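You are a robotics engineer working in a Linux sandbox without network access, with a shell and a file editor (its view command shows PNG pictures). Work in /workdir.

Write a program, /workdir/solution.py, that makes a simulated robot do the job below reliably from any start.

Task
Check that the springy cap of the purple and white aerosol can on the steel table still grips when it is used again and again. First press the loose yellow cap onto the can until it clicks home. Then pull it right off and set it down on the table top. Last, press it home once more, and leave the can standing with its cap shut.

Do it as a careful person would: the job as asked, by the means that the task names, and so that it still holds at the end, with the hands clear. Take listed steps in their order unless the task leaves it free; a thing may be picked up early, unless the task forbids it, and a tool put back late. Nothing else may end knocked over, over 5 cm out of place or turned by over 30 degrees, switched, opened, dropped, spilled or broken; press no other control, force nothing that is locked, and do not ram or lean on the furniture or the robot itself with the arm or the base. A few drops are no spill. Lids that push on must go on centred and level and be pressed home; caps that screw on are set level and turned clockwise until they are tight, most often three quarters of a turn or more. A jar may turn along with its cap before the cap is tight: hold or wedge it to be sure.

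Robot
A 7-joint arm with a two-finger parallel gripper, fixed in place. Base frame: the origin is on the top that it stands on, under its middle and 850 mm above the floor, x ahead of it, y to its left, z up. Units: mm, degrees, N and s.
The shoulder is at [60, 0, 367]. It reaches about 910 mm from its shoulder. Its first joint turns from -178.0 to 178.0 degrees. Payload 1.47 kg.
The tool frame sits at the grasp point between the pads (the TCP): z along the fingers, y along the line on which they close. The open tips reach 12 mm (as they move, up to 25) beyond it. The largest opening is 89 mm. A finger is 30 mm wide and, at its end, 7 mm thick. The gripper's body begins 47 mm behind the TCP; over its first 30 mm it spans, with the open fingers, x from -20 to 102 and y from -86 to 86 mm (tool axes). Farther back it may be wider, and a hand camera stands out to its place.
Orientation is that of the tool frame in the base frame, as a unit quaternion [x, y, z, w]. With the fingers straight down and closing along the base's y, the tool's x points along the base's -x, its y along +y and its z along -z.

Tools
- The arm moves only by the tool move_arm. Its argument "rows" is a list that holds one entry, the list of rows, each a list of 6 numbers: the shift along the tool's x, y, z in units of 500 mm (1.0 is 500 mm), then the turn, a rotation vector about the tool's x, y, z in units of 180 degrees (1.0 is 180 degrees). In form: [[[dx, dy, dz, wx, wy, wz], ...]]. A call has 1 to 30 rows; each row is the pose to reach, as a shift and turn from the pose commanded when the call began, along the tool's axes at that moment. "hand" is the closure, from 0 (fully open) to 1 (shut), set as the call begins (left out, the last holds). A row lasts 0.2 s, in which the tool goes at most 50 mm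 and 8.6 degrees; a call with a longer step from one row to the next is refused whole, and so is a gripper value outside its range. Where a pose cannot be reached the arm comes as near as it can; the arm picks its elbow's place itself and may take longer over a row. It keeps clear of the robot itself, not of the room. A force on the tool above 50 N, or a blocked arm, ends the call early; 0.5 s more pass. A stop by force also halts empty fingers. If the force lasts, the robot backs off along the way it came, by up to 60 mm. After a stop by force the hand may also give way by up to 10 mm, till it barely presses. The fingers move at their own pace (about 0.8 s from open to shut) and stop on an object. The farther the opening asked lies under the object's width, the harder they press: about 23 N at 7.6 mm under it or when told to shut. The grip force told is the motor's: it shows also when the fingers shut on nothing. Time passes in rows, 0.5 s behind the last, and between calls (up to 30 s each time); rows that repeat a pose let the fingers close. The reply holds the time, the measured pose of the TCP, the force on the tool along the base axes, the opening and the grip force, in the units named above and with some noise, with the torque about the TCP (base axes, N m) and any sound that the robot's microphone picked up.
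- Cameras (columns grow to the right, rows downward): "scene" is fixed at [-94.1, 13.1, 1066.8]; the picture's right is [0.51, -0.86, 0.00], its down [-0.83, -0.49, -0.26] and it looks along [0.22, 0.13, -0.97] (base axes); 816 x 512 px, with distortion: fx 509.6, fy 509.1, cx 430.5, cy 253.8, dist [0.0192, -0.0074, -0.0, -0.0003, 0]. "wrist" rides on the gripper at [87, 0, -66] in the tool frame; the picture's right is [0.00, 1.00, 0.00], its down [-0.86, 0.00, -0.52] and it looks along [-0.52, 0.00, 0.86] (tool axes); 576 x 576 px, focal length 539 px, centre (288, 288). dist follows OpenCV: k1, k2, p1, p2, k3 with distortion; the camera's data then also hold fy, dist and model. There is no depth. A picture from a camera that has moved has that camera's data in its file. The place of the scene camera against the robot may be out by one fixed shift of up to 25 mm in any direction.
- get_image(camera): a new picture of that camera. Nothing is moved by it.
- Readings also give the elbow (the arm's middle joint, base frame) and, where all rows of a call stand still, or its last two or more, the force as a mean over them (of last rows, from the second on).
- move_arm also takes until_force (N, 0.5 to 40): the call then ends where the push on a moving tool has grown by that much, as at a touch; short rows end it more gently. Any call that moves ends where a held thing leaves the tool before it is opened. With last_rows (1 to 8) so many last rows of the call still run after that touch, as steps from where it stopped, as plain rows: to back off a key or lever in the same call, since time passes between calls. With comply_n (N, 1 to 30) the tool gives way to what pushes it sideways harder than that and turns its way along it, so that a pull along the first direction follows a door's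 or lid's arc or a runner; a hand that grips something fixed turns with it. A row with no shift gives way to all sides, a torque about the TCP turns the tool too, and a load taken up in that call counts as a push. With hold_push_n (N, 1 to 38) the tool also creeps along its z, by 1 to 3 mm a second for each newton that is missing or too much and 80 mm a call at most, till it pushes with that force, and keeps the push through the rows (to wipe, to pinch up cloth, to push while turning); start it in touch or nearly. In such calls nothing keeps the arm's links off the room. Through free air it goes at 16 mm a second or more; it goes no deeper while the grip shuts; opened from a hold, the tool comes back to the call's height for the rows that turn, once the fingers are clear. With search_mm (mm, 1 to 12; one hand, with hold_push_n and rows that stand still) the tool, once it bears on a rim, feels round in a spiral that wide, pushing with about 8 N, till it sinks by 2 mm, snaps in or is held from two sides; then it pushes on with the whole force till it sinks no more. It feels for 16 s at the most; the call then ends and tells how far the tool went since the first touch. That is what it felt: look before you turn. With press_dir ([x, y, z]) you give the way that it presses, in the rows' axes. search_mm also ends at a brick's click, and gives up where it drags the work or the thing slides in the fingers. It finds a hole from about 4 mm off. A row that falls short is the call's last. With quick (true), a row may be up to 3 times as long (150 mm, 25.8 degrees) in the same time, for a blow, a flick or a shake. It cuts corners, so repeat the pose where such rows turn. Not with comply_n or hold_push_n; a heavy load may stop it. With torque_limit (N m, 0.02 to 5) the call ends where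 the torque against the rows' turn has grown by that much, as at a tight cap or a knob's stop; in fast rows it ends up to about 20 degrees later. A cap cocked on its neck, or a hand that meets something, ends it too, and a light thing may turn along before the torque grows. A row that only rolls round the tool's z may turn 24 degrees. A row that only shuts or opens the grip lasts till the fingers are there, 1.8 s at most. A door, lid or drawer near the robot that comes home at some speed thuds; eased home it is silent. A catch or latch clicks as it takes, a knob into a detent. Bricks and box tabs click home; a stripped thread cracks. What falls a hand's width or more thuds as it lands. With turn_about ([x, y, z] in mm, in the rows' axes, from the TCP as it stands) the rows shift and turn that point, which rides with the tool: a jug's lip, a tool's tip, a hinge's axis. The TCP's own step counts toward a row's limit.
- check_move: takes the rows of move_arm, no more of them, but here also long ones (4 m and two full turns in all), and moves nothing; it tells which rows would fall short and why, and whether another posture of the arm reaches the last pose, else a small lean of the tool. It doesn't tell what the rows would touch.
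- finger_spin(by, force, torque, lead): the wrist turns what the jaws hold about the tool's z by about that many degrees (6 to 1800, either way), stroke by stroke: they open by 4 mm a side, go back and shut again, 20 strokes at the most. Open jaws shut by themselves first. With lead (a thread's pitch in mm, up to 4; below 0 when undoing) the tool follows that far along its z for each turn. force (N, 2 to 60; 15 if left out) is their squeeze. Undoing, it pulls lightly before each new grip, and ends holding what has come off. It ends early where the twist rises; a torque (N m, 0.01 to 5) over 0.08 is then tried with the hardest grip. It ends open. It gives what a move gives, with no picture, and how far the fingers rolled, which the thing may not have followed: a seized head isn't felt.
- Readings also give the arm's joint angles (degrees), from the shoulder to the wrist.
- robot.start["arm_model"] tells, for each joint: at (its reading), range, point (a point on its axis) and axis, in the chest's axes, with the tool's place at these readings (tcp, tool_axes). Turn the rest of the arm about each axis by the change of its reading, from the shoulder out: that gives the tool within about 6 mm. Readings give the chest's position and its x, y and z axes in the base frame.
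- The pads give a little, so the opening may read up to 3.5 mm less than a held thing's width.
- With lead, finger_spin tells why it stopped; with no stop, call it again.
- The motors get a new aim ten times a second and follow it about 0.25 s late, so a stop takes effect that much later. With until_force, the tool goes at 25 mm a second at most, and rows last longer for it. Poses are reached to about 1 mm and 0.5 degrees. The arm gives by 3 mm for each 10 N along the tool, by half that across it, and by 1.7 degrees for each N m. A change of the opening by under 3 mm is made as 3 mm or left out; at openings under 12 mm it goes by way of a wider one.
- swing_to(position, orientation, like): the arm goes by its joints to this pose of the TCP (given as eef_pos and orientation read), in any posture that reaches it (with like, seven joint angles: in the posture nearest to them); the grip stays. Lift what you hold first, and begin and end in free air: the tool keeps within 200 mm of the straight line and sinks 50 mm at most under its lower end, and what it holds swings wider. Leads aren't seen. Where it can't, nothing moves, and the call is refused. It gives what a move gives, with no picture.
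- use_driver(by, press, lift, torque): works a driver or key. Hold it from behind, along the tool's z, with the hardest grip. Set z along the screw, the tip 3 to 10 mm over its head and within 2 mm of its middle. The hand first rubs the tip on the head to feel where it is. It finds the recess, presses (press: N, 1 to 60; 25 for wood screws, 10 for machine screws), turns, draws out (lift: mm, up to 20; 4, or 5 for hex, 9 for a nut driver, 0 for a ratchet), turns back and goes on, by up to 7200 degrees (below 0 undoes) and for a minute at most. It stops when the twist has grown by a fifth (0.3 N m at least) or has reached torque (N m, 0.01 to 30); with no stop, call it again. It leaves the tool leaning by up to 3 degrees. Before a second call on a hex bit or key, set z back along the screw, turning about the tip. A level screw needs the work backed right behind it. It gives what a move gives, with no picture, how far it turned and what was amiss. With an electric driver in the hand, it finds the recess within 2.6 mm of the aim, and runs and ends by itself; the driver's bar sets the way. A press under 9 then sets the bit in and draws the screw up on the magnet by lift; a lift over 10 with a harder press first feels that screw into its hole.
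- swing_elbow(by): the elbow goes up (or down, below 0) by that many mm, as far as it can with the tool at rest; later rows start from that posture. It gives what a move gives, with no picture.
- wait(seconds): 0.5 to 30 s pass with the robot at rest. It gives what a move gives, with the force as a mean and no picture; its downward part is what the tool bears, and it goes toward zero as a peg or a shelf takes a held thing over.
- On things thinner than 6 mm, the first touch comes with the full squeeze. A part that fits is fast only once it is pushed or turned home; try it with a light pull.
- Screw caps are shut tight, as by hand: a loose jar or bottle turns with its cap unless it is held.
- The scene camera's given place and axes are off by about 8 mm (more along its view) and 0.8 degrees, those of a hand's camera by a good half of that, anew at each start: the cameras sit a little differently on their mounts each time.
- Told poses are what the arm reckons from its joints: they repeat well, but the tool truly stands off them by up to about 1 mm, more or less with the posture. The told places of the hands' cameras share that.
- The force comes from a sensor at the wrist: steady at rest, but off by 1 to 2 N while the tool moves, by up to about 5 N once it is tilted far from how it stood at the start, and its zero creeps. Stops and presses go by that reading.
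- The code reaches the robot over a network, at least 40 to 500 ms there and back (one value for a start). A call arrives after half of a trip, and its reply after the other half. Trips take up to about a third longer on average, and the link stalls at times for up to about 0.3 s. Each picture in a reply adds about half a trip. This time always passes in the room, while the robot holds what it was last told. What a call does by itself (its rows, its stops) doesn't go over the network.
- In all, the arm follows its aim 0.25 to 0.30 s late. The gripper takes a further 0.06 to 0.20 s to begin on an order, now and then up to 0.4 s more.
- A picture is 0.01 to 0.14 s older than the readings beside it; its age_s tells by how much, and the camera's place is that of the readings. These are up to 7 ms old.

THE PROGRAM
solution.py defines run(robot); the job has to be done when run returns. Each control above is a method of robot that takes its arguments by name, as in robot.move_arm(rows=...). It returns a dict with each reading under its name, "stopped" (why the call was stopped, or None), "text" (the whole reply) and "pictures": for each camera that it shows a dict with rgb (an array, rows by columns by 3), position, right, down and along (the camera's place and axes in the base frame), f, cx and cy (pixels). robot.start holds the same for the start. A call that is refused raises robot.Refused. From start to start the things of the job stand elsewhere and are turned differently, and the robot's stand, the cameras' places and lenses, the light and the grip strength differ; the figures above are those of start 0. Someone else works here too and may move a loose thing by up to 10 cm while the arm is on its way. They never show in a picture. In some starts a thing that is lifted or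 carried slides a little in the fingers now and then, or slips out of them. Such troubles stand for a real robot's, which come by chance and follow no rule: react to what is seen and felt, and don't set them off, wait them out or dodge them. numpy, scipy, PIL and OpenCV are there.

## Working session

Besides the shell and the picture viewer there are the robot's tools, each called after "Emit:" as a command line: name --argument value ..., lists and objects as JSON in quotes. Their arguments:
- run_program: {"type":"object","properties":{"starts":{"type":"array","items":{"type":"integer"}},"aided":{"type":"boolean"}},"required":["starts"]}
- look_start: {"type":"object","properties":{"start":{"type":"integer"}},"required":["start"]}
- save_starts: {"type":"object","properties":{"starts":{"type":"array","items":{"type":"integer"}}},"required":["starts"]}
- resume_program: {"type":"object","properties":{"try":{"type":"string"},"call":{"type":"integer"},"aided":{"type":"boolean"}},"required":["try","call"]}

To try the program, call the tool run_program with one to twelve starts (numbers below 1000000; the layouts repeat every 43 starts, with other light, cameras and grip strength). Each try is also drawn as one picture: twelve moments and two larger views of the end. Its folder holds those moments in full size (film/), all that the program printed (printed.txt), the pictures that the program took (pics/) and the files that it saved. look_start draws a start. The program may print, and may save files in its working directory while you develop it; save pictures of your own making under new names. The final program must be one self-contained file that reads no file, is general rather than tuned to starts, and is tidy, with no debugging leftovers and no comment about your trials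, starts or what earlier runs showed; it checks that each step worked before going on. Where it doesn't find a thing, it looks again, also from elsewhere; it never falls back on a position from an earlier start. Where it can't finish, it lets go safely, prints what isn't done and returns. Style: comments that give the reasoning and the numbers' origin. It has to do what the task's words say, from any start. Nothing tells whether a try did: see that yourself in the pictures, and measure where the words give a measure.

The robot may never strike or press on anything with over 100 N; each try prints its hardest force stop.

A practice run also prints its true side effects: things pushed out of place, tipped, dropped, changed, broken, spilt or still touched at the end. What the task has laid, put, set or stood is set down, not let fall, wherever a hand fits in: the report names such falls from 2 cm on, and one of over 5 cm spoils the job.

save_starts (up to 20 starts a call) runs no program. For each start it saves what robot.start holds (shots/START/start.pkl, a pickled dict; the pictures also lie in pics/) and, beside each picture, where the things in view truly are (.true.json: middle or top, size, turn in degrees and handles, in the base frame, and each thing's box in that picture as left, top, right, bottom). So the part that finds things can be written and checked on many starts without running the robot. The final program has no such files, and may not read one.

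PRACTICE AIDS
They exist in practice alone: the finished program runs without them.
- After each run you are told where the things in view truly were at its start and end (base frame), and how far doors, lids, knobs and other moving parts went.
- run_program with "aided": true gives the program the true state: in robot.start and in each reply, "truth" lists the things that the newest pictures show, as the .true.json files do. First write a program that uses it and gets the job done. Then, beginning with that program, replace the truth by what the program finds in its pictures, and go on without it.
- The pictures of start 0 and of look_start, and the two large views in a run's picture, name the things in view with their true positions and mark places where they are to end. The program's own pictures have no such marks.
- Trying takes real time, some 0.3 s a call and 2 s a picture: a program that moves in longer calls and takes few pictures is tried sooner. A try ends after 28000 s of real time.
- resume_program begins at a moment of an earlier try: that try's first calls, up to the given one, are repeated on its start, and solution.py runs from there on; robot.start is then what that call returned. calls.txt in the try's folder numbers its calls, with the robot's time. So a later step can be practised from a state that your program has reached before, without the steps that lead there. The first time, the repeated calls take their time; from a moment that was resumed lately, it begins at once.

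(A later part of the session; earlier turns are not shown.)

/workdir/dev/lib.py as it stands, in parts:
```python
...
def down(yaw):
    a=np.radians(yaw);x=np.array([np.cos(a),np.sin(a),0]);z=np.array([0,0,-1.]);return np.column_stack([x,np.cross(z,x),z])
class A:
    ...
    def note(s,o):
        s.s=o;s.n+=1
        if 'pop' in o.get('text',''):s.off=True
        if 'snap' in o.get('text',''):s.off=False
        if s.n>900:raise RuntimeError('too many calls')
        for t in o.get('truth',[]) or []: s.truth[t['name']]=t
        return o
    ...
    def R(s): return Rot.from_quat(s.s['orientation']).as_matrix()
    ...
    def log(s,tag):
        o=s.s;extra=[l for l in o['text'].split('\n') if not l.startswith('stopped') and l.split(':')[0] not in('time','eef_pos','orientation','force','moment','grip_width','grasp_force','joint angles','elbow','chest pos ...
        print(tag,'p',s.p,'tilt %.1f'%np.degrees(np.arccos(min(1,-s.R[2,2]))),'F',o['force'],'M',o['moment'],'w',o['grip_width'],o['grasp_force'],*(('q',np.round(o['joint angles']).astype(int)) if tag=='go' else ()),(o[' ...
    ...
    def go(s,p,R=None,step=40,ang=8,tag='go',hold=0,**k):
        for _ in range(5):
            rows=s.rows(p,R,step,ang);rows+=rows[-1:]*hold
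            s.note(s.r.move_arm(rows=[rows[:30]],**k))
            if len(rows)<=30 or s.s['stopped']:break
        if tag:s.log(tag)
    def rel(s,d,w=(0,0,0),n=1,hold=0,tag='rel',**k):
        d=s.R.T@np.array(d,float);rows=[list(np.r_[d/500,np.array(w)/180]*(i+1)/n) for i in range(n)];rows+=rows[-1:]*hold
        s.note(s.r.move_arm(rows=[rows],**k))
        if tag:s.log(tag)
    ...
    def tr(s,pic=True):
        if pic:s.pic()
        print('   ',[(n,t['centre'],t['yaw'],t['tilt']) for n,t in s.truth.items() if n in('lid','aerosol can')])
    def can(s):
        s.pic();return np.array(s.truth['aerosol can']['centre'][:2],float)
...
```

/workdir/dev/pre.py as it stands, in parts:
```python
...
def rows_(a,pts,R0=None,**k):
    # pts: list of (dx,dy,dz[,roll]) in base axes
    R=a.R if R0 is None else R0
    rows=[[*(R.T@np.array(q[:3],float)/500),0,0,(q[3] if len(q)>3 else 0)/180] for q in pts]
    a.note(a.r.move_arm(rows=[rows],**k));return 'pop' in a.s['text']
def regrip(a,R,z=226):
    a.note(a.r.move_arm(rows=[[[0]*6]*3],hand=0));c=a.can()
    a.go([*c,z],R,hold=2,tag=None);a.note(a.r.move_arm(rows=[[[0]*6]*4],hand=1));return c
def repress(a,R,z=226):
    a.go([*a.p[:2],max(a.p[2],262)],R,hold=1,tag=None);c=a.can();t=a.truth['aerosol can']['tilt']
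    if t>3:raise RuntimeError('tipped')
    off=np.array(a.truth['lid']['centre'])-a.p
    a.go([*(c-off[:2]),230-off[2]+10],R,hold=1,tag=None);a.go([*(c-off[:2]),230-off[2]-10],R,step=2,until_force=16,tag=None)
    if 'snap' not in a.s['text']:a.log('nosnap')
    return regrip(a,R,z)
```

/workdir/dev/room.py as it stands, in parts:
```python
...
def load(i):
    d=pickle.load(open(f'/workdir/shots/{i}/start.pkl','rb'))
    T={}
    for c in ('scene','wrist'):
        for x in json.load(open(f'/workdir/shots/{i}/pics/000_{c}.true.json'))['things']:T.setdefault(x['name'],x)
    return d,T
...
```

```bash
cd /workdir; cat runs/022_start28/printed.txt | cut -c1-150; cat > dev/e3.py <<'EOF'
def run(robot):
    a=A(robot);R=down(180);regrip(a,R)
    tri=lambda i,n:(abs((i/n+.25)%1*2-1)*-2+1)
    def pat(dz,ax,amp,n): 
        out=[]
        for i in range(1,31):
            q=[0,0,dz*i/30,0];q[ax]=amp*tri(i,n);out.append(q)
        return out
    V={'roll':(3,20,12),'x':(0,6,8),'y':(1,6,8),'xf':(0,20,4),'rollf':(3,20,4)}
    for tilt in (0,.7,3):
      for k,(ax,amp,n) in V.items():
        out=[]
        for rep in range(2):
            Rt=R@Rot.from_euler('x',tilt,degrees=True).as_matrix();z0=226+33*np.sin(np.radians(tilt))
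            a.go([286,162,232],Rt,hold=1,tag=None);a.go([286,162,z0-1.5],Rt,hold=2,tag=None);f0=a.s['force'][2]
            p=rows_(a,pat(4,ax,amp,n));f1=a.s['force'][2]
            if not p:p=rows_(a,pat(-4,ax,amp,n))*2
            out.append((int(p),f0,f1,a.s['force'][2]))
            if a.off:repress(a,R)
        print(tilt,k,out)
      a.go([286,162,232],R,hold=1,tag=None);a.go([286,162,226],R,hold=1,tag=None);regrip(a,R)
EOF
cat dev/lib.py dev/pre.py dev/e3.py > solution.py
```

```text
go p [250.2 249.8 349.7] tilt 0.0 F [-0.2, 0.1, 0.2] M [-0.01, -0.02, 0.01] w 88.8 0.1 q [  62  -32   -8  142   -5   70 -123]  
20 0.8 [-0.1  0.  20.8] [ 0.  -0.1 20.5]
20 0.8 [-0.8  0.6 20.1] [-0.7  0.6 19.9]
50 0.8 [ 0.3  0.  49.9] [ 0.4  0.  50.6]
50 0.9 [-0.6 -0.8 49.1] [-0.5 -0.5 49. ]
100 0.8 [-0.2 -0.2 99.5] [-0.3 -0.3 99.9]
100 0.8 [ 0.5  0.1 99.6] [-0.4  0.1 99.9]
148 0.9 [  0.    0.3 146.7] [ -0.1   0.2 148.5]
148 0.8 [ -0.1   0.2 147.8] [  0.    0.3 148.3]
20 [1, 0, 0] clear 3.0 slip 10.7 peak 13.7 2.7 None
50 [1, 0, 0] clear 16.0 slip 21.5 peak 37.5 3.4 None
100 [1, 0, 0] clear 34.0 slip 26.8 peak 60.8 3.4 stopped in row 2: the force on the tool passed its limit at 50 N (the readings are from after the sto
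148 [1, 0, 0] clear 55.0 slip 46.3 peak 101.3 4.2 stopped in row 2: the force on the tool passed its limit at 50 N (the readings are from after the st
50 [1, 1, 0, 0] clear 29.0 slip 19.2 peak 48.2 3.2 None
50 [1, -1, -1] clear 10.0 slip 18.9 peak 28.9 3.4 stopped in row 2: the force on the tool passed its limit at 50 N (the readings are from after the st
Traceback (most recent call last):
  File "solution.py", line 65, in run
    a.note(robot.move_arm(rows=[[[0,0,A_*j/500,0,0,0] for j in k]],quick=True));a.pic()
           ~~~~~~~~~~~~~~^^^^^^^^^^^^^^^^^^^^^^^^^^^^^^^^^^^^^^^^^^^^^^^^^^^^^
Refused: row 2 steps farther than a row can; nothing moved
```

Emit:
resume_program --try "005_start28" --call 27 --aided true

```text
start 28: the program ran to its end; ended at 527 s after 142 calls; force stops 0; side effects: tile foam can/cap is still touched; picture: runs/027_start28/film.png
truly, at the start (base frame, mm): aerosol can middle [286.0, 162.0, 115.0], turned -105.0 degrees; white hand towel middle [205.0, 428.0, 272.0], its own corners [[140.0, 492.0, 73.0], [277.0, 367.0, 75.0], [281.0, 366.0, 107.0], [147.0, 499.0, 107.0]], 5% lying open; lid middle [92.0, 304.0, 30.0], turned -45.0 degrees
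truly, at the end (base frame, mm): aerosol can middle [277.0, 162.0, 115.0], turned -111.0 degrees; lid middle [277.0, 162.0, 230.0], turned -51.0 degrees; white hand towel middle [205.0, 428.0, 272.0], its own corners [[140.0, 492.0, 73.0], [277.0, 367.0, 75.0], [281.0, 366.0, 107.0], [147.0, 499.0, 107.0]], 5% lying open; nail brush middle [212.0, 354.0, 15.0], turned -45.0 degrees
0 roll [(0, -4.7, -4.9, -4.6), (0, -4.8, -4.9, -4.7)]
0 x [(0, -5.0, -5.1, -4.7), (0, -4.9, -4.9, -5.0)]
0 y [(0, -4.9, -4.9, -4.9), (0, -5.0, -5.0, -4.9)]
0 xf [(0, -4.9, -5.3, -5.1), (0, -5.0, -4.9, -5.1)]
0 rollf [(0, -4.9, -5.1, -5.0), (0, -4.7, -4.9, -4.4)]
0.7 roll [(0, -0.5, -5.0, 0.5), (0, 1.8, -5.4, 1.3)]
0.7 x [(0, 6.3, -5.2, -3.5), (0, 2.2, -5.2, 3.8)]
0.7 y [(0, 2.3, -5.0, -1.0), (0, 2.5, -5.1, 1.4)]
0.7 xf [(0, 2.3, -5.1, 2.9), (0, 2.4, -5.2, 1.3)]
0.7 rollf [(0, 2.5, -5.4, 2.3), (0, 2.0, -5.3, 1.6)]
3 roll [(0, -4.8, -5.1, -3.9), (0, -3.5, -5.5, -3.9)]
3 x [(0, -4.2, -5.6, -4.0), (0, -3.9, -5.5, -3.8)]
3 y [(0, -3.5, -5.7, -4.2), (0, -4.1, -5.3, -4.4)]
3 xf [(0, -3.7, -5.8, -3.2), (0, -2.0, -5.4, -3.4)]
3 rollf [(0, -1.5, -5.4, -3.2), (0, -0.7, -5.2, -1.5)]
```

```bash
cd /workdir; cat > dev/e3.py <<'EOF'
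def run(robot):
    a=A(robot);a.log('s')
    def ax():
        f=np.array(a.s.get('mean force',a.s['force']));z=a.R[:,2];t=f@z
        return '%.1f/%.1f'%(t,np.linalg.norm(f-t*z))
    for i in range(70):
        a.rel(-a.R[:,2]*.15,hold=2,tag=None);print(ax(),end=' ')
        if 'pop' in a.s['text']:print('POP');return
EOF
cat dev/lib.py dev/pre.py dev/e3.py > solution.py; grep -n -A14 "def run" runs/021_start28/solution.py
```

```text
50:def run(robot):
51-    a=A(robot);a.log('s')
52-    for i in range(14):
53-        if np.hypot(*a.s['force'][:2])>22 or 'pop' in a.s['text']:break
54-        a.rel([-1,1,-.8],hold=2,tag='push')
55-    for i in range(30):
56-        if 'pop' in a.s['text']:return
57-        a.rel([0,0,.6],hold=2,tag='pull')
```

Emit:
resume_program --try "021_start28" --call 50 --aided true

```text
start 28: the program ran to its end; ended at 72 s after 1 calls; force stops 0; side effects: tile foam can tipped; tile foam can on the floor; tile foam can was pushed out of place; tile foam can/cap is still touched; picture: runs/028_start28/film.png
truly, at the start (base frame, mm): aerosol can middle [286.0, 162.0, 115.0], turned -105.0 degrees; white hand towel middle [205.0, 428.0, 272.0], its own corners [[140.0, 492.0, 73.0], [277.0, 367.0, 75.0], [281.0, 366.0, 107.0], [147.0, 499.0, 107.0]], 5% lying open; lid middle [92.0, 304.0, 30.0], turned -45.0 degrees
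truly, at the end (base frame, mm): aerosol can middle [228.0, 109.0, -817.0], turned 41.0 degrees; lid middle [268.0, 58.0, 54.0], turned 178.0 degrees; nail brush middle [212.0, 354.0, 15.0], turned -45.0 degrees; white hand towel middle [205.0, 428.0, 272.0], its own corners [[140.0, 492.0, 73.0], [277.0, 367.0, 75.0], [281.0, 366.0, 107.0], [147.0, 499.0, 107.0]], 5% lying open
s p [275.8  52.1  50.3] tilt 6.3 F [14.6, -17.5, -1.6] M [-0.71, -0.58, 0.06] w 65.2 27.6  
0.2/1.9 POP
```

```bash
cd /workdir; cat > dev/e3.py <<'EOF'
def run(robot):
    a=A(robot);a.log('s')
    def ax():
        f=np.array(a.s.get('mean force',a.s['force']));z=a.R[:,2];t=f@z
        return '%.1f/%.1f'%(t,np.linalg.norm(f-t*z))
    for i in range(4):
        a.note(robot.wait(seconds=5));print(ax(),end=' ')
        if 'pop' in a.s['text']:print('POP');return
    print()
    for i in range(70):
        a.rel(-a.R[:,2]*.15,hold=2,tag=None);print(ax(),end=' ')
        if 'pop' in a.s['text']:print('POP');return
EOF
cat dev/lib.py dev/pre.py dev/e3.py > solution.py
```

```text
(no output)
```

Emit:
resume_program --try "021_start28" --call 50 --aided true

```text
start 28: the program ran to its end; ended at 82 s after 2 calls; force stops 0; side effects: tile foam can tipped; tile foam can on the floor; tile foam can was pushed out of place; tile foam can/cap is still touched; picture: runs/029_start28/film.png
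truly, at the start (base frame, mm): aerosol can middle [286.0, 162.0, 115.0], turned -105.0 degrees; white hand towel middle [205.0, 428.0, 272.0], its own corners [[140.0, 492.0, 73.0], [277.0, 367.0, 75.0], [281.0, 366.0, 107.0], [147.0, 499.0, 107.0]], 5% lying open; lid middle [92.0, 304.0, 30.0], turned -45.0 degrees
truly, at the end (base frame, mm): aerosol can middle [329.0, -4.0, -520.0], turned 111.0 degrees; lid middle [268.0, 59.0, 53.0], turned 178.0 degrees; nail brush middle [212.0, 354.0, 15.0], turned -45.0 degrees; white hand towel middle [205.0, 428.0, 272.0], its own corners [[140.0, 492.0, 73.0], [277.0, 367.0, 75.0], [281.0, 366.0, 107.0], [147.0, 499.0, 107.0]], 5% lying open
s p [275.8  52.1  50.3] tilt 6.3 F [14.6, -17.5, -1.6] M [-0.71, -0.58, 0.06] w 65.2 27.6  
4.4/22.5 3.4/21.2 POP
```

```bash
cd /workdir; cat > dev/e3.py <<'EOF'
def run(robot):
    a=A(robot);R=down(180);c=regrip(a,R,224)
    def home():
        a.go([*c,240],R,hold=1,tag=None);a.go([*c,225],R,step=5,hold=1,tag=None)
    for pre in (20,38):
      for zs in ([148,148],[80,80]):
        out=[]
        for rep in range(4):
            a.go([*a.p[:2],a.p[2]-20],R,step=1,until_force=pre+(5 if a.s['force'][2]<-3 else 0),tag=None);f=a.s['force'][2]
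            rows_(a,[(0,0,z) for z in zs],quick=True);out.append((f,a.off,a.s['stopped']))
            if a.off:c=repress(a,R,224)
            else:home()
        print(pre,zs,out)
    c=regrip(a,R,224)
    for h,zs in ((135,[-148,0,0]),(175,[-148,-148,0,0]),(290,[-148,-296,-148,0,0])):
        for rep in range(3):
            a.go([*c,224+h],R,hold=2,tag=None);rows_(a,[(0,0,z) for z in zs],quick=True);a.log(str(zs))
            if a.off:a.tr();return
EOF
cat dev/lib.py dev/pre.py dev/e3.py > solution.py
```

```text
(no output)
```

Emit:
resume_program --try "005_start28" --call 27 --aided true

```text
start 28: the program crashed; ended at 138 s after 73 calls; force stops 0; side effects: tile foam can was pushed out of place; tile foam can/cap is still touched; picture: runs/030_start28/film.png
truly, at the start (base frame, mm): aerosol can middle [286.0, 162.0, 115.0], turned -105.0 degrees; white hand towel middle [205.0, 428.0, 272.0], its own corners [[140.0, 492.0, 73.0], [277.0, 367.0, 75.0], [281.0, 366.0, 107.0], [147.0, 499.0, 107.0]], 5% lying open; lid middle [92.0, 304.0, 30.0], turned -45.0 degrees
truly, at the end (base frame, mm): aerosol can middle [210.0, 100.0, 117.0], turned -107.0 degrees; lid middle [210.0, 101.0, 232.0], turned -50.0 degrees; nail brush middle [212.0, 354.0, 15.0], turned -45.0 degrees; white hand towel middle [205.0, 428.0, 272.0], its own corners [[140.0, 492.0, 73.0], [277.0, 367.0, 75.0], [281.0, 366.0, 107.0], [147.0, 499.0, 107.0]], 5% lying open
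truly, parts that move: lever of the door to the golf den turns from 0 (shut) to 40 (open) degrees: -0 at the start, -0 to -0 on the way, -0 at the end
20 [148, 148] [(1.3, True, None), (0.1, True, None), (0.6, True, None), (0.2, True, None)]
20 [80, 80] [(0.7, True, None), (0.8, True, None), (0.0, False, None), (-5.0, False, None)]
Traceback (most recent call last):
  File "solution.py", line 115, in run
    a.go([*a.p[:2],a.p[2]-20],R,step=1,until_force=pre+(5 if a.s['force'][2]<-3 else 0),tag=None);f=a.s['force'][2]
    ~~~~^^^^^^^^^^^^^^^^^^^^^^^^^^^^^^^^^^^^^^^^^^^^^^^^^^^^^^^^^^^^^^^^^^^^^^^^^^^^^^^^^^^^^^^^^
  File "solution.py", line 33, in go
    s.note(s.r.move_arm(rows=[rows[:30]],**k))
           ~~~~~~~~~~~~^^^^^^^^^^^^^^^^^^^^^^
Refused: 43 is not a number from 0.5 to 40
```

```bash
cd /workdir; grep -A16 "def run" runs/010_start28/solution.py | cut -c1-200; grep -h "148" runs/009_start28/printed.txt runs/010_start28/printed.txt | cut -c1-120; cat > dev/e3.py <<'EOF'
def run(robot):
    a=A(robot);R=down(180);C=np.array([286,162.]);c=regrip(a,R,228)
    for z,mode,zs in [(228,'stand',[148,148]),(228,'hang',[148,148]),(228,'press',[148,148]),(238,'stand',[148,148]),(228,'stand',[148,296,296])]:
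        out=[]
        for rep in range(4):
            a.go([*a.p[:2],a.p[2]+6],R,tag=None);a.go([*C,a.p[2]],R,hold=1,tag=None);a.go([*C,a.p[2]-12],R,step=1,until_force=5,tag=None)
            c=regrip(a,R,z)
            if mode=='hang':a.rel([0,0,4],hold=1,tag=None)
            if mode=='press':a.go([*a.p[:2],a.p[2]-20],R,step=1,until_force=20,tag=None)
            f=a.s['force'][2];p0=a.p
            rows_(a,[(0,0,z_) for z_ in zs],quick=True)
            if a.off:
                c1=a.can();out.append((f,(c1-c).tolist()));repress(a,R,228)
            else:
                out.append((f,'no'));a.go(p0,R,hold=1,tag=None)
        print(z,mode,zs,out)
EOF
cat dev/lib.py dev/pre.py dev/e3.py > solution.py
```

```text
def run(robot):
    a=A(robot);a.log('s');R0=down(180)
    def press(z):
        c=a.can();a.go([*c,z+25],R0,hold=2,tag=None);a.go([*c,z+25],R0,hold=2,tag=None)
        a.go([*c,z-8],R0,step=2,until_force=16,tag='press');a.rel([0,0,4],hold=1,tag=None)
    z=239;c=a.p[:2]
    a.go([*c,z+8],R0,hold=2)
    a.go([*c,z-2],R0,step=.5,until_force=1.5,tag='touch')
    for i in range(5): a.rel([0,3,0],hold=2,tag='drag')
    a.go([*c,z+30],R0,hold=2)
    for i in range(6): a.rel([0,0,0],w=(-12,0,0),n=3,hold=2,tag='hang')
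    a.go([*c,z+30],R0,hold=2);a.go([*c,z+6],R0,hold=2);a.go([*c,z-2],R0,step=1,until_force=6);a.tr()
    for pre in (5,10,17):
      for amp in (30,50,100):
        a.rel([0,0,0],n=8,hold_push_n=pre,tag='pre')
        pop=a.seq([amp]*3,quick=True)
        if pop:
seq[148, 148, 148] p [285.6 162.5 387.5] tilt 0.1 F [0.0, -0.3, -5.1] M [0.05, -0.01, 0.01] w 65.2 27.8  
seq[148, 148, 148] p [271.5 152.4 381. ] tilt 0.4 F [0.1, -0.6, -4.8] M [0.09, 0.01, 0.01] w 65.6 27.5  
seq[148, 148, 148] p [279.8 158.5 369.6] tilt 0.1 F [0.0, -0.5, -5.0] M [0.08, 0.0, 0.01] w 65.6 27.0  
```

Emit:
resume_program --try "005_start28" --call 27 --aided true

```text
start 28: the program ran to its end; ended at 404 s after 280 calls; force stops 0; side effects: tile foam can/cap is still touched; picture: runs/031_start28/film.png
truly, at the start (base frame, mm): aerosol can middle [286.0, 162.0, 115.0], turned -105.0 degrees; white hand towel middle [205.0, 428.0, 272.0], its own corners [[140.0, 492.0, 73.0], [277.0, 367.0, 75.0], [281.0, 366.0, 107.0], [147.0, 499.0, 107.0]], 5% lying open; lid middle [92.0, 304.0, 30.0], turned -45.0 degrees
truly, at the end (base frame, mm): aerosol can middle [287.0, 161.0, 116.0], turned -116.0 degrees; lid middle [287.0, 161.0, 232.0], turned -52.0 degrees; white hand towel middle [205.0, 428.0, 272.0], its own corners [[140.0, 492.0, 73.0], [277.0, 367.0, 75.0], [281.0, 366.0, 107.0], [147.0, 499.0, 107.0]], 5% lying open; nail brush middle [212.0, 354.0, 15.0], turned -45.0 degrees
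truly, parts that move: lever of the door to the golf den turns from 0 (shut) to 40 (open) degrees: -0 at the start, -0 to -0 on the way, -0 at the end
228 stand [148, 148] [(0.6, [-15.0, -10.0]), (0.2, [-12.0, -8.0]), (0.0, [-16.0, -15.0]), (0.4, [-12.0, -10.0])]
228 hang [148, 148] [(-5.1, [-9.0, -5.0]), (-5.1, [-8.0, -11.0]), (-4.8, [-6.0, -3.0]), (-5.0, [-6.0, -7.0])]
228 press [148, 148] [(-0.2, [-15.0, -11.0]), (0.6, 'no'), (0.5, 'no'), (0.1, [11.0, 2.0])]
238 stand [148, 148] [(0.0, 'no'), (0.0, 'no'), (-0.3, 'no'), (0.2, 'no')]
228 stand [148, 296, 296] [(2.4, 'no'), (0.1, [-9.0, -7.0]), (-0.3, 'no'), (-0.3, 'no')]
```

```bash
cd /workdir; cat > dev/e3.py <<'EOF'
def run(robot):
    a=A(robot);R=down(180);C=np.array([286,162.]);c=regrip(a,R,228)
    for z in (223,226,229,232,236):
        out=[]
        for rep in range(4):
            a.go([*a.p[:2],a.p[2]+6],R,tag=None);a.go([*C,a.p[2]],R,hold=1,tag=None);a.go([*C,a.p[2]-12],R,step=1,until_force=5,tag=None)
            c=regrip(a,R,z);zz=a.p[2]
            a.rel([0,0,4],hold=1,tag=None);p0=a.p
            for amp in (50,80,110,148,148):
                rows_(a,[(0,0,amp)]*2,quick=True)
                if a.off:break
                a.go(p0,R,hold=1,tag=None)
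            if a.off:
                c1=a.can();out.append((zz,amp,(c1-c).tolist()));repress(a,R,228)
            else:
                out.append((zz,'no'))
        print(z,str(out).replace('np.float64',''))
EOF
cat dev/lib.py dev/pre.py dev/e3.py > solution.py
```

```text
(no output)
```

Emit:
resume_program --try "005_start28" --call 27 --aided true

```text
start 28: the program ran to its end; ended at 515 s after 374 calls; force stops 0; side effects: tile foam can/cap is still touched; picture: runs/032_start28/film.png
truly, at the start (base frame, mm): aerosol can middle [286.0, 162.0, 115.0], turned -105.0 degrees; white hand towel middle [205.0, 428.0, 272.0], its own corners [[140.0, 492.0, 73.0], [277.0, 367.0, 75.0], [281.0, 366.0, 107.0], [147.0, 499.0, 107.0]], 5% lying open; lid middle [92.0, 304.0, 30.0], turned -45.0 degrees
truly, at the end (base frame, mm): aerosol can middle [283.0, 172.0, 116.0], turned -110.0 degrees; lid middle [284.0, 172.0, 231.0], turned -52.0 degrees; white hand towel middle [205.0, 428.0, 272.0], its own corners [[140.0, 492.0, 73.0], [277.0, 367.0, 75.0], [281.0, 366.0, 107.0], [147.0, 499.0, 107.0]], 5% lying open; nail brush middle [212.0, 354.0, 15.0], turned -45.0 degrees
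truly, parts that move: lever of the door to the golf den turns from 0 (shut) to 40 (open) degrees: -0 at the start, -0 to -0 on the way, -0 at the end
223 [((223.6), 148, [-9.0, -9.0]), ((223.0), 'no'), ((223.0), 'no'), ((222.9), 'no')]
226 [((226.5), 'no'), ((225.9), 110, [10.0, 0.0]), ((226.1), 'no'), ((226.7), 'no')]
229 [((229.4), 'no'), ((228.8), 'no'), ((228.8), 'no'), ((229.4), 'no')]
232 [((231.8), 'no'), ((232.2), 'no'), ((231.7), 'no'), ((232.2), 'no')]
236 [((235.7), 'no'), ((236.3), 'no'), ((236.5), 'no'), ((235.7), 'no')]
```

```bash
cd /workdir; cat > dev/e3.py <<'EOF'
def run(robot):
    a=A(robot);R=down(180);C=np.array([286,162.]);c=regrip(a,R,228)
    fresh=True
    for rep in range(30):
        if fresh:
            a.go([*a.p[:2],a.p[2]+6],R,tag=None);a.go([*C,a.p[2]],R,hold=1,tag=None);a.go([*C,a.p[2]-12],R,step=1,until_force=5,tag=None)
            c=regrip(a,R,228);a.rel([0,0,4],hold=1,tag=None)
        p0=a.p;q=np.array(a.s['joint angles']);t=a.s['time'];M=a.s['moment']
        rows_(a,[(0,0,148)]*2,quick=True);dt=a.s['time']-t;dq=np.array(a.s['joint angles'])-q
        fresh=a.off
        if a.off:
            c1=a.can();r=(c1-c).tolist();repress(a,R,228)
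        else:
            r='no';a.go(p0,R,hold=1,tag=None)
        print(np.round(q).astype(int),np.round(dq).astype(int),'t %.2f dt %.2f'%(t,dt),M,r)
EOF
cat dev/lib.py dev/pre.py dev/e3.py > solution.py
```

```text
(no output)
```

Emit:
resume_program --try "005_start28" --call 27 --aided true

```text
start 28: the program ran to its end; ended at 228 s after 152 calls; force stops 0; side effects: tile foam can/cap is still touched; picture: runs/033_start28/film.png
truly, at the start (base frame, mm): aerosol can middle [286.0, 162.0, 115.0], turned -105.0 degrees; white hand towel middle [205.0, 428.0, 272.0], its own corners [[140.0, 492.0, 73.0], [277.0, 367.0, 75.0], [281.0, 366.0, 107.0], [147.0, 499.0, 107.0]], 5% lying open; lid middle [92.0, 304.0, 30.0], turned -45.0 degrees
truly, at the end (base frame, mm): aerosol can middle [278.0, 155.0, 118.0], turned -109.0 degrees; lid middle [279.0, 155.0, 233.0], turned -51.0 degrees; white hand towel middle [205.0, 428.0, 272.0], its own corners [[140.0, 492.0, 73.0], [277.0, 367.0, 75.0], [281.0, 366.0, 107.0], [147.0, 499.0, 107.0]], 5% lying open; nail brush middle [212.0, 354.0, 15.0], turned -45.0 degrees; lever of the door to the golf den middle [496.0, -7.0, 92.0], turned to -0.0 degrees (shut 0.0, open 40.0)
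truly, parts that move: lever of the door to the golf den turns from 0 (shut) to 40 (open) degrees: -0 at the start, -0 to -0 on the way, -0 at the end
 [  1  -9   4 -20   4  28   0] t 162.80 dt 1.20 [0.06, 0.02, 0.0] no
[  52  -32  -18  162  -12   50 -135] [  1 -10   5 -19   3  28   0] t 165.60 dt 1.20 [0.08, 0.0, 0.01] no
[  52  -32  -18  162  -13   50 -135] [  1  -9   4 -20   4  28   0] t 168.50 dt 1.00 [0.09, 0.03, 0.0] no
[  52  -33  -18  162  -12   50 -135] [  1  -9   5 -19   3  28   0] t 171.20 dt 1.00 [0.08, 0.02, 0.0] no
[  52  -33  -18  162  -12   50 -135] [  1  -9   5 -20   4  28   0] t 173.90 dt 1.00 [0.04, -0.02, 0.0] no
[  52  -33  -18  162  -13   50 -134] [  1  -9   4 -20   4  28   0] t 176.60 dt 1.00 [0.11, 0.0, 0.0] no
[  52  -33  -18  162  -13   50 -135] [  1  -9   4 -20   4  28   0] t 179.20 dt 1.10 [0.06, 0.01, 0.01] no
[  52  -33  -18  162  -12   50 -135] [  1  -9   5 -20   4  28   0] t 181.90 dt 1.10 [0.1, 0.0, 0.01] no
[  52  -34  -18  162  -13   51 -135] [  1  -9   4 -20   4  28   0] t 184.60 dt 1.10 [0.06, -0.02, 0.01] no
[  52  -34  -18  163  -13   50 -134] [  1  -9   4 -20   4  28   0] t 187.30 dt 1.10 [0.08, 0.01, 0.0] no
[  52  -34  -18  163  -13   51 -135] [  1  -9   5 -20   4  28   0] t 190.00 dt 1.10 [0.08, -0.01, -0.01] no
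[  52  -34  -18  163  -13   51 -134] [  1  -9   4 -20   4  29   0] t 192.70 dt 1.10 [0.05, -0.02, 0.0] no
[  52  -34  -18  163  -13   50 -135] [  1  -9   4 -20   4  28   0] t 195.50 dt 1.00 [0.04, 0.01, 0.01] no
[  52  -35  -18  163  -13   51 -134] [  1  -8   4 -20   4  29   0] t 198.20 dt 1.00 [0.08, 0.02, 0.0] no
[  52  -34  -18  163  -13   50 -134] [  1  -9   5 -20   4  28   0] t 200.90 dt 1.10 [0.09, -0.02, 0.0] no
[  52  -34  -18  163  -13   51 -134] [  1  -9   5 -20   4  28   0] t 203.70 dt 1.00 [0.11, 0.02, 0.01] no
[  52  -35  -18  163  -13   50 -134] [  1  -9   5 -20   4  28   0] t 206.30 dt 1.10 [0.1, 0.0, 0.01] no
[  52  -34  -18  163  -13   51 -134] [  1  -9   5 -20   4  28   0] t 209.10 dt 1.10 [0.08, 0.03, 0.01] no
[  52  -34  -18  163  -13   51 -134] [  1  -9   5 -20   4  28   0] t 211.80 dt 1.10 [0.09, -0.01, 0.01] no
[  52  -35  -18  163  -13   51 -134] [  2  -8   4 -20   4  29  -1] t 214.50 dt 1.10 [0.07, 0.02, 0.01] no
[  52  -35  -18  164  -13   51 -134] [  1  -8   5 -20   4  29   0] t 217.20 dt 1.10 [0.1, 0.03, 0.01] no
[  52  -35  -18  164  -13   51 -134] [  2  -8   4 -20   4  28  -1] t 219.90 dt 1.10 [0.07, -0.01, 0.01] no
[  52  -36  -18  164  -13   51 -134] [  1  -8   5 -20   4  28   0] t 222.70 dt 1.00 [0.06, 0.0, 0.01] no
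[  52  -36  -18  164  -13   51 -134] [  1  -8   5 -20   4  28   0] t 225.30 dt 1.10 [0.06, -0.03, 0.02] no
```

```bash
cd /workdir; head -8 runs/033_start28/printed.txt
```

```text
[  53  -31  -18  161  -12   50 -135] [  1  -9   5 -20   3  29   0] t 48.80 dt 1.10 [0.02, 0.02, 0.0] [-4.0, -3.0]
[  52  -33  -18  162  -12   49 -134] [  1  -9   5 -20   4  29   0] t 70.40 dt 1.10 [0.05, 0.02, 0.0] [-10.0, -6.0]
[  53  -32  -18  162  -12   50 -135] [  1  -9   4 -20   3  29   0] t 92.50 dt 1.20 [0.08, 0.01, 0.0] [-14.0, -10.0]
[  52  -33  -18  162  -12   49 -135] [  1  -9   4 -20   4  29   0] t 115.00 dt 1.00 [0.09, 0.05, 0.0] [-8.0, -9.0]
[  53  -33  -18  162  -12   50 -135] [  1  -9   5 -20   4  29   0] t 137.40 dt 1.10 [0.08, 0.03, 0.01] [-3.0, -1.0]
[  52  -32  -18  162  -13   49 -135] [  1  -9   5 -20   4  29   0] t 160.20 dt 1.00 [0.1, 0.02, 0.0] no
[  52  -32  -18  162  -13   50 -134] [  1  -9   4 -20   4  28   0] t 162.80 dt 1.20 [0.06, 0.02, 0.0] no
[  52  -32  -18  162  -12   50 -135] [  1 -10   5 -19   3  28   0] t 165.60 dt 1.20 [0.08, 0.0, 0.01] no
```

```bash
cd /workdir; tail -2 runs/033_start28/calls.txt; cat > dev/e3.py <<'EOF'
def run(robot):
    a=A(robot);R=down(180);p0=np.array([286,162,233.]);u=np.array([226,162,0.]);u/=np.linalg.norm(u);v=np.cross([0,0,1],u);Z=np.array([0,0,1.])
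    def T(tag,pts,h=0,Rt=R):
        a.go(p0+h*Z,Rt,hold=1,tag=None);a.go(p0+h*Z,Rt,hold=1,tag=None);rows_(a,pts,quick=True);print(tag,a.off,a.s['force'],a.s['stopped'])
        if a.off:a.tr()
        return a.off
    for du,dv in [(10,0),(20,0),(35,0),(-15,0),(0,15),(0,-15)]:
        if T((du,dv),[145*Z+du*u+dv*v]*2):return
    for d,h in [(20,15),(40,28),(70,50),(100,75),(148,115)]:
        if T(('dip',d),[-d*Z,(148-d)*Z,(148-d)*Z],h):return
    if T('shake',[50*Z,0*Z]*6,5):return
    if T('shake',[100*Z,0*Z]*4,5):return
    if T('shake',[148*Z,0*Z]*4,5):return
EOF
cat dev/lib.py dev/pre.py dev/e3.py > solution.py
```

```text
178 226.4 s move_arm
179 228.0 s move_arm
```

Emit:
resume_program --try "033_start28" --call 135 --aided true

```text
start 28: the program ran to its end; ended at 224 s after 43 calls; force stops 0; side effects: tile foam can tipped; tile foam can on the floor; tile foam can was pushed out of place; tile foam can/cap is still touched; picture: runs/034_start28/film.png
truly, at the start (base frame, mm): aerosol can middle [286.0, 162.0, 115.0], turned -105.0 degrees; white hand towel middle [205.0, 428.0, 272.0], its own corners [[140.0, 492.0, 73.0], [277.0, 367.0, 75.0], [281.0, 366.0, 107.0], [147.0, 499.0, 107.0]], 5% lying open; lid middle [92.0, 304.0, 30.0], turned -45.0 degrees
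truly, at the end (base frame, mm): aerosol can middle [449.0, -87.0, -817.0], turned -133.0 degrees; lid middle [283.0, 162.0, 241.0], turned -52.0 degrees; white hand towel middle [205.0, 428.0, 272.0], its own corners [[140.0, 492.0, 73.0], [277.0, 367.0, 75.0], [281.0, 366.0, 107.0], [147.0, 499.0, 107.0]], 5% lying open; nail brush middle [212.0, 354.0, 15.0], turned -45.0 degrees
(10, 0) False [0.0, -0.6, -5.2] None
(20, 0) False [-0.2, -0.3, -4.9] None
(35, 0) False [-0.2, -0.5, -5.0] None
(-15, 0) False [-0.3, -0.8, -4.9] None
(0, 15) False [0.0, -0.5, -5.0] None
(0, -15) False [-0.2, -0.4, -4.9] None
('dip', 20) False [-0.1, -0.4, -5.0] None
('dip', 40) False [-0.1, -0.2, -5.2] None
('dip', 70) False [0.0, -0.5, -5.2] None
('dip', 100) False [-0.2, -0.6, -4.8] None
('dip', 148) False [0.0, -0.5, -5.0] None
shake False [-0.1, -0.6, -5.1] None
shake False [-0.1, -0.9, -4.9] None
shake True [-0.1, -0.4, -0.3] None
    [('aerosol can', [450.0, -87.0, -817.0], -133.0, 90), ('lid', [283.0, 162.0, 241.0], -52.0, 9)]
```

```bash
cd /workdir; sed -i 's/s.n>900/s.n>1500/' dev/lib.py; cat > dev/e3.py <<'EOF'
def run(robot):
    a=A(robot);R=down(180);C=np.array([95,275.]);Y=245.5
    lin=lambda p,q,n:[tuple(np.array(p)+(np.array(q)-np.array(p))*(i+1)/n) for i in range(n)]
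    O=(0,0,0)
    def rub():
        z=a.p[2]
        for k in range(12):
            a.go([95,Y+6,z],R,hold=1,tag=None)
            if not a.off:rows_(a,lin(O,(0,-8.5,0),3)+lin((0,-8.5,0),(0,-8.5,10),8))
            if a.off:return k+1
        raise RuntimeError('stuck')
    def seat(style):
        a.go([*a.p[:2],max(a.p[2],275)],R,hold=1,tag=None);c=a.can()
        off=np.array(a.truth['lid']['centre'])-a.p;t=c-off[:2]+([2.5,0] if style=='off' else 0);z=230-off[2]
        a.go([*t,z+8],R,hold=1,tag=None);a.go([*t,z+8],R,hold=1,tag=None)
        if style=='top':
            a.go([*t,z-3],R,step=1,until_force=3,tag=None);rows_(a,[O]*3,hand=0);a.go([*t,300],R,tag=None);rows_(a,[O]*5,hand=1)
            a.go([*t,270],R,step=2,until_force=16,tag=None);a.go([*t,300],R,tag=None)
        elif style=='vfast':
            rows_(a,[(0,0,-13)]*2);rows_(a,[(0,0,5)])
        else:a.go([*t,z-8],R,step=.6 if style in('slow','off') else 5,until_force=16,tag=None)
        if a.off:a.log('nosnap')
        c=regrip(a,R,230);a.rel([0,0,4],hold=1,tag=None)
    a.go([286,162,233],R,tag=None);a.go([200,265,233],R,tag=None);print('hard seat rubs',rub())
    res={}
    for rep in range(5):
        for style in('slow','fast','vfast','off','top'):
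            seat(style);r='lift'
            if not a.off:a.go([*C,a.p[2]],R,hold=1,tag=None);p0=a.p
            for amp in (60,100,148):
                if a.off:break
                r=amp;rows_(a,[(0,0,amp)]*2,quick=True)
                if not a.off:a.go(p0,R,hold=1,tag=None)
            if not a.off:r='rub%d'%rub()
            res.setdefault(style,[]).append(r)
        if rep in(2,4):print(res)
EOF
cat dev/lib.py dev/pre.py dev/e3.py > solution.py
```

```text
(no output)
```

Emit:
resume_program --try "033_start28" --call 135 --aided true

```text
start 28: the program ran to its end; ended at 845 s after 497 calls; force stops 0; side effects: tile foam can was pushed out of place; tile foam can/cap is still touched; picture: runs/035_start28/film.png
truly, at the start (base frame, mm): aerosol can middle [286.0, 162.0, 115.0], turned -105.0 degrees; white hand towel middle [205.0, 428.0, 272.0], its own corners [[140.0, 492.0, 73.0], [277.0, 367.0, 75.0], [281.0, 366.0, 107.0], [147.0, 499.0, 107.0]], 5% lying open; lid middle [92.0, 304.0, 30.0], turned -45.0 degrees
truly, at the end (base frame, mm): aerosol can middle [96.0, 249.0, 115.0], turned -116.0 degrees; lid middle [95.0, 243.0, 245.0], turned -51.0 degrees; white hand towel middle [205.0, 428.0, 272.0], its own corners [[140.0, 492.0, 73.0], [277.0, 367.0, 75.0], [281.0, 366.0, 107.0], [147.0, 499.0, 107.0]], 5% lying open; nail brush middle [212.0, 354.0, 15.0], turned -45.0 degrees
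truly, parts that move: lever of the door to the golf den turns from 0 (shut) to 40 (open) degrees: -0 at the start, -0 to -0 on the way, -0 at the end
hard seat rubs 1
{'slow': ['rub1', 'rub1', 'rub1'], 'fast': ['rub1', 60, 'rub1'], 'vfast': ['rub1', 100, 'rub1'], 'off': ['rub1', 'rub1', 'rub1'], 'top': ['rub1', 'rub1', 'rub1']}
{'slow': ['rub1', 'rub1', 'rub1', 'rub1', 'rub1'], 'fast': ['rub1', 60, 'rub1', 'rub1', 'rub1'], 'vfast': ['rub1', 100, 'rub1', 'rub1', 'rub1'], 'off': ['rub1', 'rub1', 'rub1', 'rub1', 'rub1'], 'top': ['rub1', 'rub1', 'rub1', 'rub1', 'rub1']}
```

View /workdir/runs/023_start31/film.png

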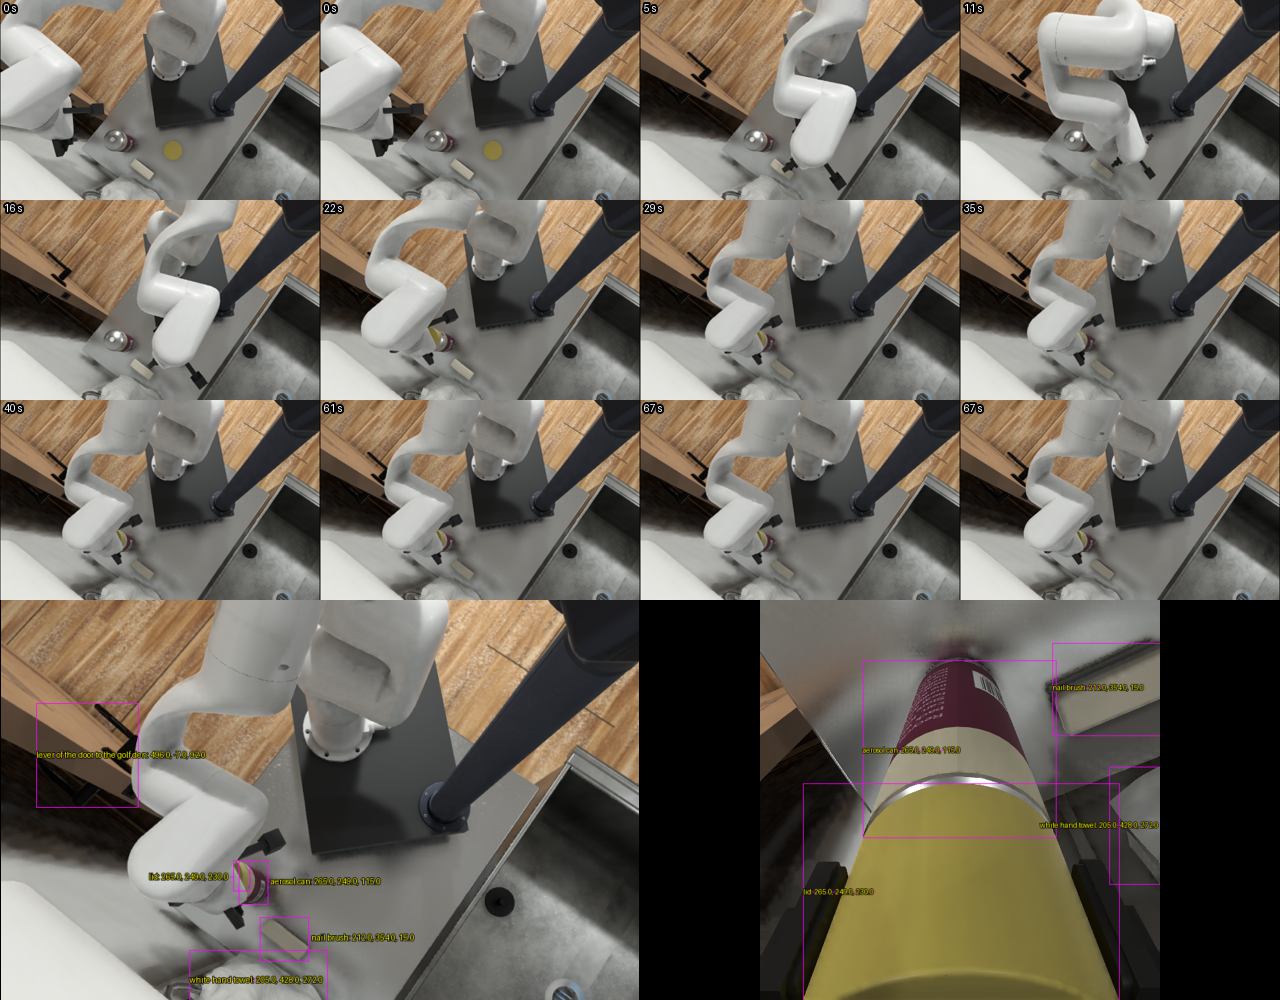

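```bash
cd /workdir; ls runs/023_start31/pics; cat runs/023_start31/calls.txt | head -20; python -c "
import pickle,pprint
d=pickle.load(open('shots/0/start.pkl','rb'));pprint.pprint(d['arm_model'],width=200)"
```

```text
000_scene.json
000_scene.png
000_wrist.json
000_wrist.png
001_scene.json
001_scene.png
002_wrist.json
002_wrist.png
007_wrist.json
007_wrist.png
018_wrist.json
018_wrist.png
022_wrist.json
022_wrist.png
024_wrist.json
024_wrist.png
1 0.1 s get_image
2 0.5 s get_image
3 2.4 s move_arm
4 4.0 s move_arm
5 5.2 s move_arm
6 5.5 s get_image
7 7.7 s move_arm
8 10.8 s move_arm
9 13.4 s move_arm
10 15.9 s move_arm
11 18.5 s move_arm
12 20.5 s move_arm
13 21.6 s move_arm
14 21.9 s get_image
15 24.0 s move_arm
16 29.4 s move_arm
17 29.6 s get_image
18 32.8 s move_arm
19 33.1 s get_image
20 34.6 s move_arm
{'at': [61.01, -27.9, -29.81, 118.78, -13.46, 86.06, -144.97],
 'axis': [[0.0, 0.0, 1.0], [-0.8747, 0.4847, 0.0], [-0.2268, -0.4093, 0.8838], [-0.546, 0.8049, 0.2326], [0.8161, 0.5737, -0.0697], [-0.5751, 0.8181, 0.0004], [-0.001, -0.0002, -1.0]],
 'point': [[60.0, 0.0, 0.0], [60.0, 0.0, 0.0], [-6.5, -119.9, 259.0], [35.9, -97.4, 280.3], [330.1, 87.4, 331.6], [330.1, 87.4, 331.6], [392.2, 131.1, 234.5]],
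 'range': [[-175.0, 175.0], [-116.0, 118.0], [-175.0, 175.0], [-3.0, 181.0], [-175.0, 175.0], [-95.0, 178.0], [-175.0, 175.0]],
 'slides': [False, False, False, False, False, False, False],
 'tcp': [392.0, 131.1, 84.7],
 'tool_axes': [[-1.0, -0.0014, 0.001], [-0.0014, 1.0, -0.0002], [-0.001, -0.0002, -1.0]]}
```

```bash
cd /workdir; cat dev/mont.py; python dev/mont.py dev/m.jpg 400 3 runs/023_start31/pics/007_wrist.png runs/023_start31/pics/018_wrist.png runs/023_start31/pics/022_wrist.png $(ls runs/023_start16/pics/*wrist.png | sed -n '3,5p')
```

```text
import sys,cv2,numpy as np,os
# usage: mont.py out size cols files...
out,size,cols=sys.argv[1],int(sys.argv[2]),int(sys.argv[3]);ims=[]
for f in sys.argv[4:]:
    im=cv2.imread(f);h,w=im.shape[:2];s=size/max(h,w);im=cv2.resize(im,None,fx=s,fy=s,interpolation=cv2.INTER_AREA)
    c=np.zeros((size,size,3),np.uint8);c[:im.shape[0],:im.shape[1]]=im[:size,:size]
    p=f.split('/');cv2.putText(c,(p[-3][-8:] if len(p)>2 else '')+' '+p[-1][:9],(3,14),0,.45,(0,0,255),1);ims.append(c)
while len(ims)%cols:ims.append(ims[0]*0)
cv2.imwrite(out,np.vstack([np.hstack(ims[i:i+cols]) for i in range(0,len(ims),cols)]))
```

View /workdir/dev/m.jpg

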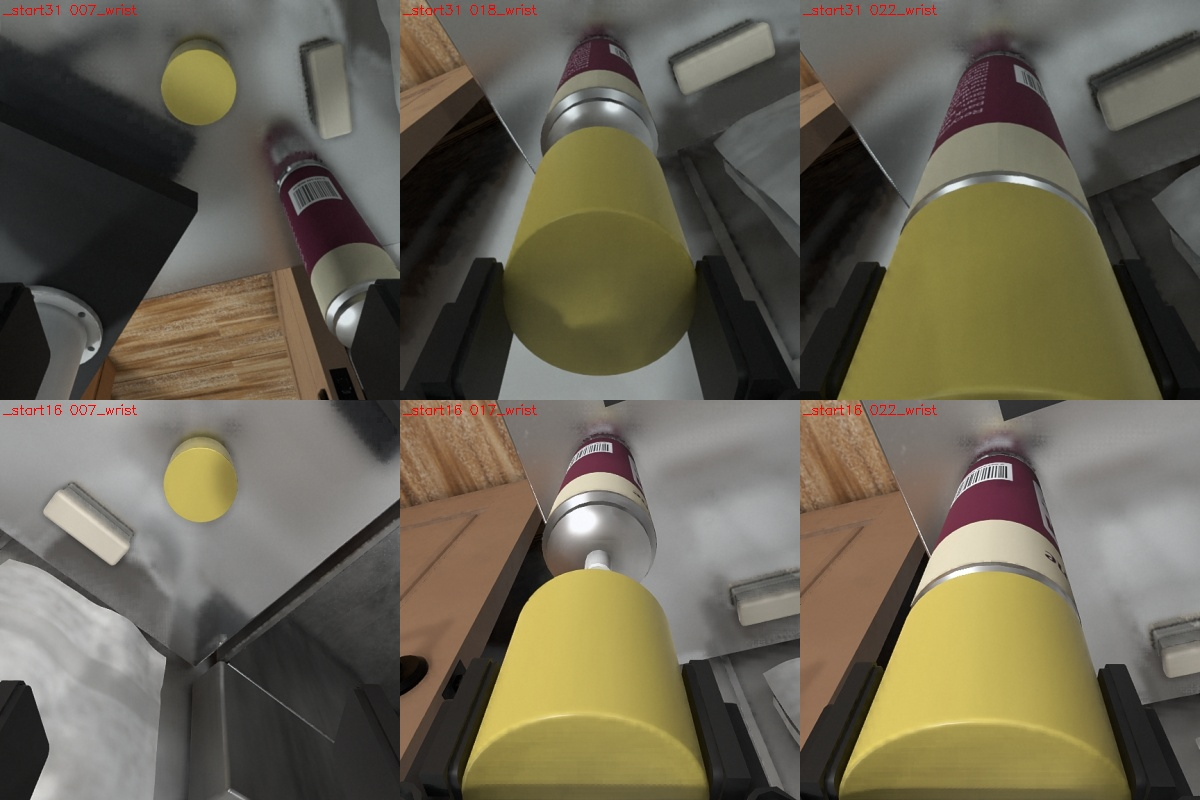

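```bash
cd /workdir; cat > dev/kin.py <<'EOF'
import numpy as np,pickle
from scipy.spatial.transform import Rotation as Rot
from scipy.optimize import least_squares
np.set_printoptions(precision=0,suppress=True,linewidth=200)
M=pickle.load(open('/workdir/shots/0/start.pkl','rb'))['arm_model']
def fk(q):
    R=np.eye(3);t=np.array([0,0,367.]);pts=[]
    for qi,q0,ax,pt in zip(q,M['at'],M['axis'],M['point']):
        pt=np.array(pt);pts.append(R@pt+t)
        r=Rot.from_rotvec(np.array(ax)*np.radians(qi-q0)).as_matrix()
        t=t+R@(pt-r@pt);R=R@r
    return R@np.array(M['tcp'])+t,R@np.array(M['tool_axes']).T,np.array(pts)
def down(yaw):
    a=np.radians(yaw);x=np.array([np.cos(a),np.sin(a),0]);z=np.array([0,0,-1.]);return np.column_stack([x,np.cross(z,x),z])
def ik(p,R,q0):
    def f(q):
        P,RR,_=fk(q);return np.r_[P-p,200*Rot.from_matrix(RR.T@R).as_rotvec(),q[2]-q0[2]]
    s=least_squares(f,q0);return s.x
if __name__=='__main__':
    for z in (30,55,230,300,340,400):
        for r in (170,195,220,260,300,350,420):
            q=ik(np.array([60+r,0,z]),down(0),np.array([0,-20,0,150,0,40,0.]));P,R,pts=fk(q)
            print(z,r,q[[1,3,5]],'elbow',(pts[3]-[60,0,0])[[0,2]],'wrist',(pts[5]-[60,0,0])[[0,2]],end=' | ' if r in(170,220,300) else '\n')
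EOF
python dev/kin.py
```

```text
30 170 [ 20. 182. -22.] elbow [152. 623.] wrist [ 94. 277.] | 30 195 [ 19. 178. -17.] elbow [145. 627.] wrist [119. 277.]
30 220 [ 19. 174. -13.] elbow [143. 628.] wrist [144. 277.] | 30 260 [ 19. 167.  -7.] elbow [147. 626.] wrist [184. 277.]
30 300 [ 21. 160.  -1.] elbow [155. 621.] wrist [224. 277.] | 30 350 [ 24. 151.   5.] elbow [169. 612.] wrist [274. 277.]
30 420 [ 30. 137.  13.] elbow [193. 594.] wrist [344. 277.]
55 170 [  6. 185. -11.] elbow [ 83. 653.] wrist [ 94. 302.] | 55 195 [  7. 181.  -8.] elbow [ 87. 652.] wrist [119. 302.]
55 220 [  8. 176.  -5.] elbow [ 94. 649.] wrist [144. 302.] | 55 260 [ 11. 169.  -0.] elbow [108. 645.] wrist [184. 302.]
55 300 [ 14. 162.   4.] elbow [123. 638.] wrist [224. 302.] | 55 350 [ 19. 152.   9.] elbow [143. 628.] wrist [274. 302.]
55 420 [ 25. 138.  16.] elbow [174. 609.] wrist [344. 302.]
230 170 [-69. 179.  70.] elbow [-254.  522.] wrist [ 94. 477.] | 230 195 [-58. 176.  62.] elbow [-220.  567.] wrist [119. 477.]
230 220 [-49. 172.  57.] elbow [-185.  600.] wrist [144. 477.] | 230 260 [-36. 165.  50.] elbow [-130.  635.] wrist [184. 477.]
230 300 [-26. 159.  47.] elbow [-79. 654.] wrist [224. 477.] | 230 350 [-15. 150.  45.] elbow [-23. 664.] wrist [274. 477.]
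230 420 [ -1. 136.  46.] elbow [ 45. 661.] wrist [344. 477.]
300 170 [-70. 168.  82.] elbow [-256.  519.] wrist [ 94. 547.] | 300 195 [-61. 165.  76.] elbow [-232.  553.] wrist [119. 547.]
300 220 [-54. 162.  71.] elbow [-205.  582.] wrist [144. 547.] | 300 260 [-43. 157.  66.] elbow [-160.  618.] wrist [184. 547.]
300 300 [-33. 151.  62.] elbow [-114.  642.] wrist [224. 547.] | 300 350 [-22. 143.  59.] elbow [-59. 659.] wrist [274. 547.]
300 420 [ -8. 130.  58.] elbow [ 13. 664.] wrist [344. 547.]
340 170 [-68. 161.  87.] elbow [-252.  526.] wrist [ 94. 587.] | 340 195 [-61. 159.  82.] elbow [-231.  555.] wrist [119. 587.]
340 220 [-54. 156.  78.] elbow [-207.  581.] wrist [144. 587.] | 340 260 [-44. 151.  73.] elbow [-166.  614.] wrist [184. 587.]
340 300 [-35. 146.  69.] elbow [-124.  638.] wrist [224. 587.] | 340 350 [-24. 138.  66.] elbow [-70. 656.] wrist [274. 587.]
340 420 [-10. 125.  64.] elbow [  1. 665.] wrist [344. 587.]
400 170 [-64. 150.  95.] elbow [-241.  542.] wrist [ 94. 647.] | 400 195 [-59. 148.  91.] elbow [-223.  565.] wrist [119. 647.]
400 220 [-53. 146.  87.] elbow [-202.  586.] wrist [144. 647.] | 400 260 [-44. 141.  83.] elbow [-166.  614.] wrist [184. 647.]
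400 300 [-35. 136.  79.] elbow [-127.  636.] wrist [224. 647.] | 400 350 [-25. 129.  76.] elbow [-77. 655.] wrist [274. 647.]
400 420 [-11. 117.  74.] elbow [ -7. 665.] wrist [344. 647.]
```

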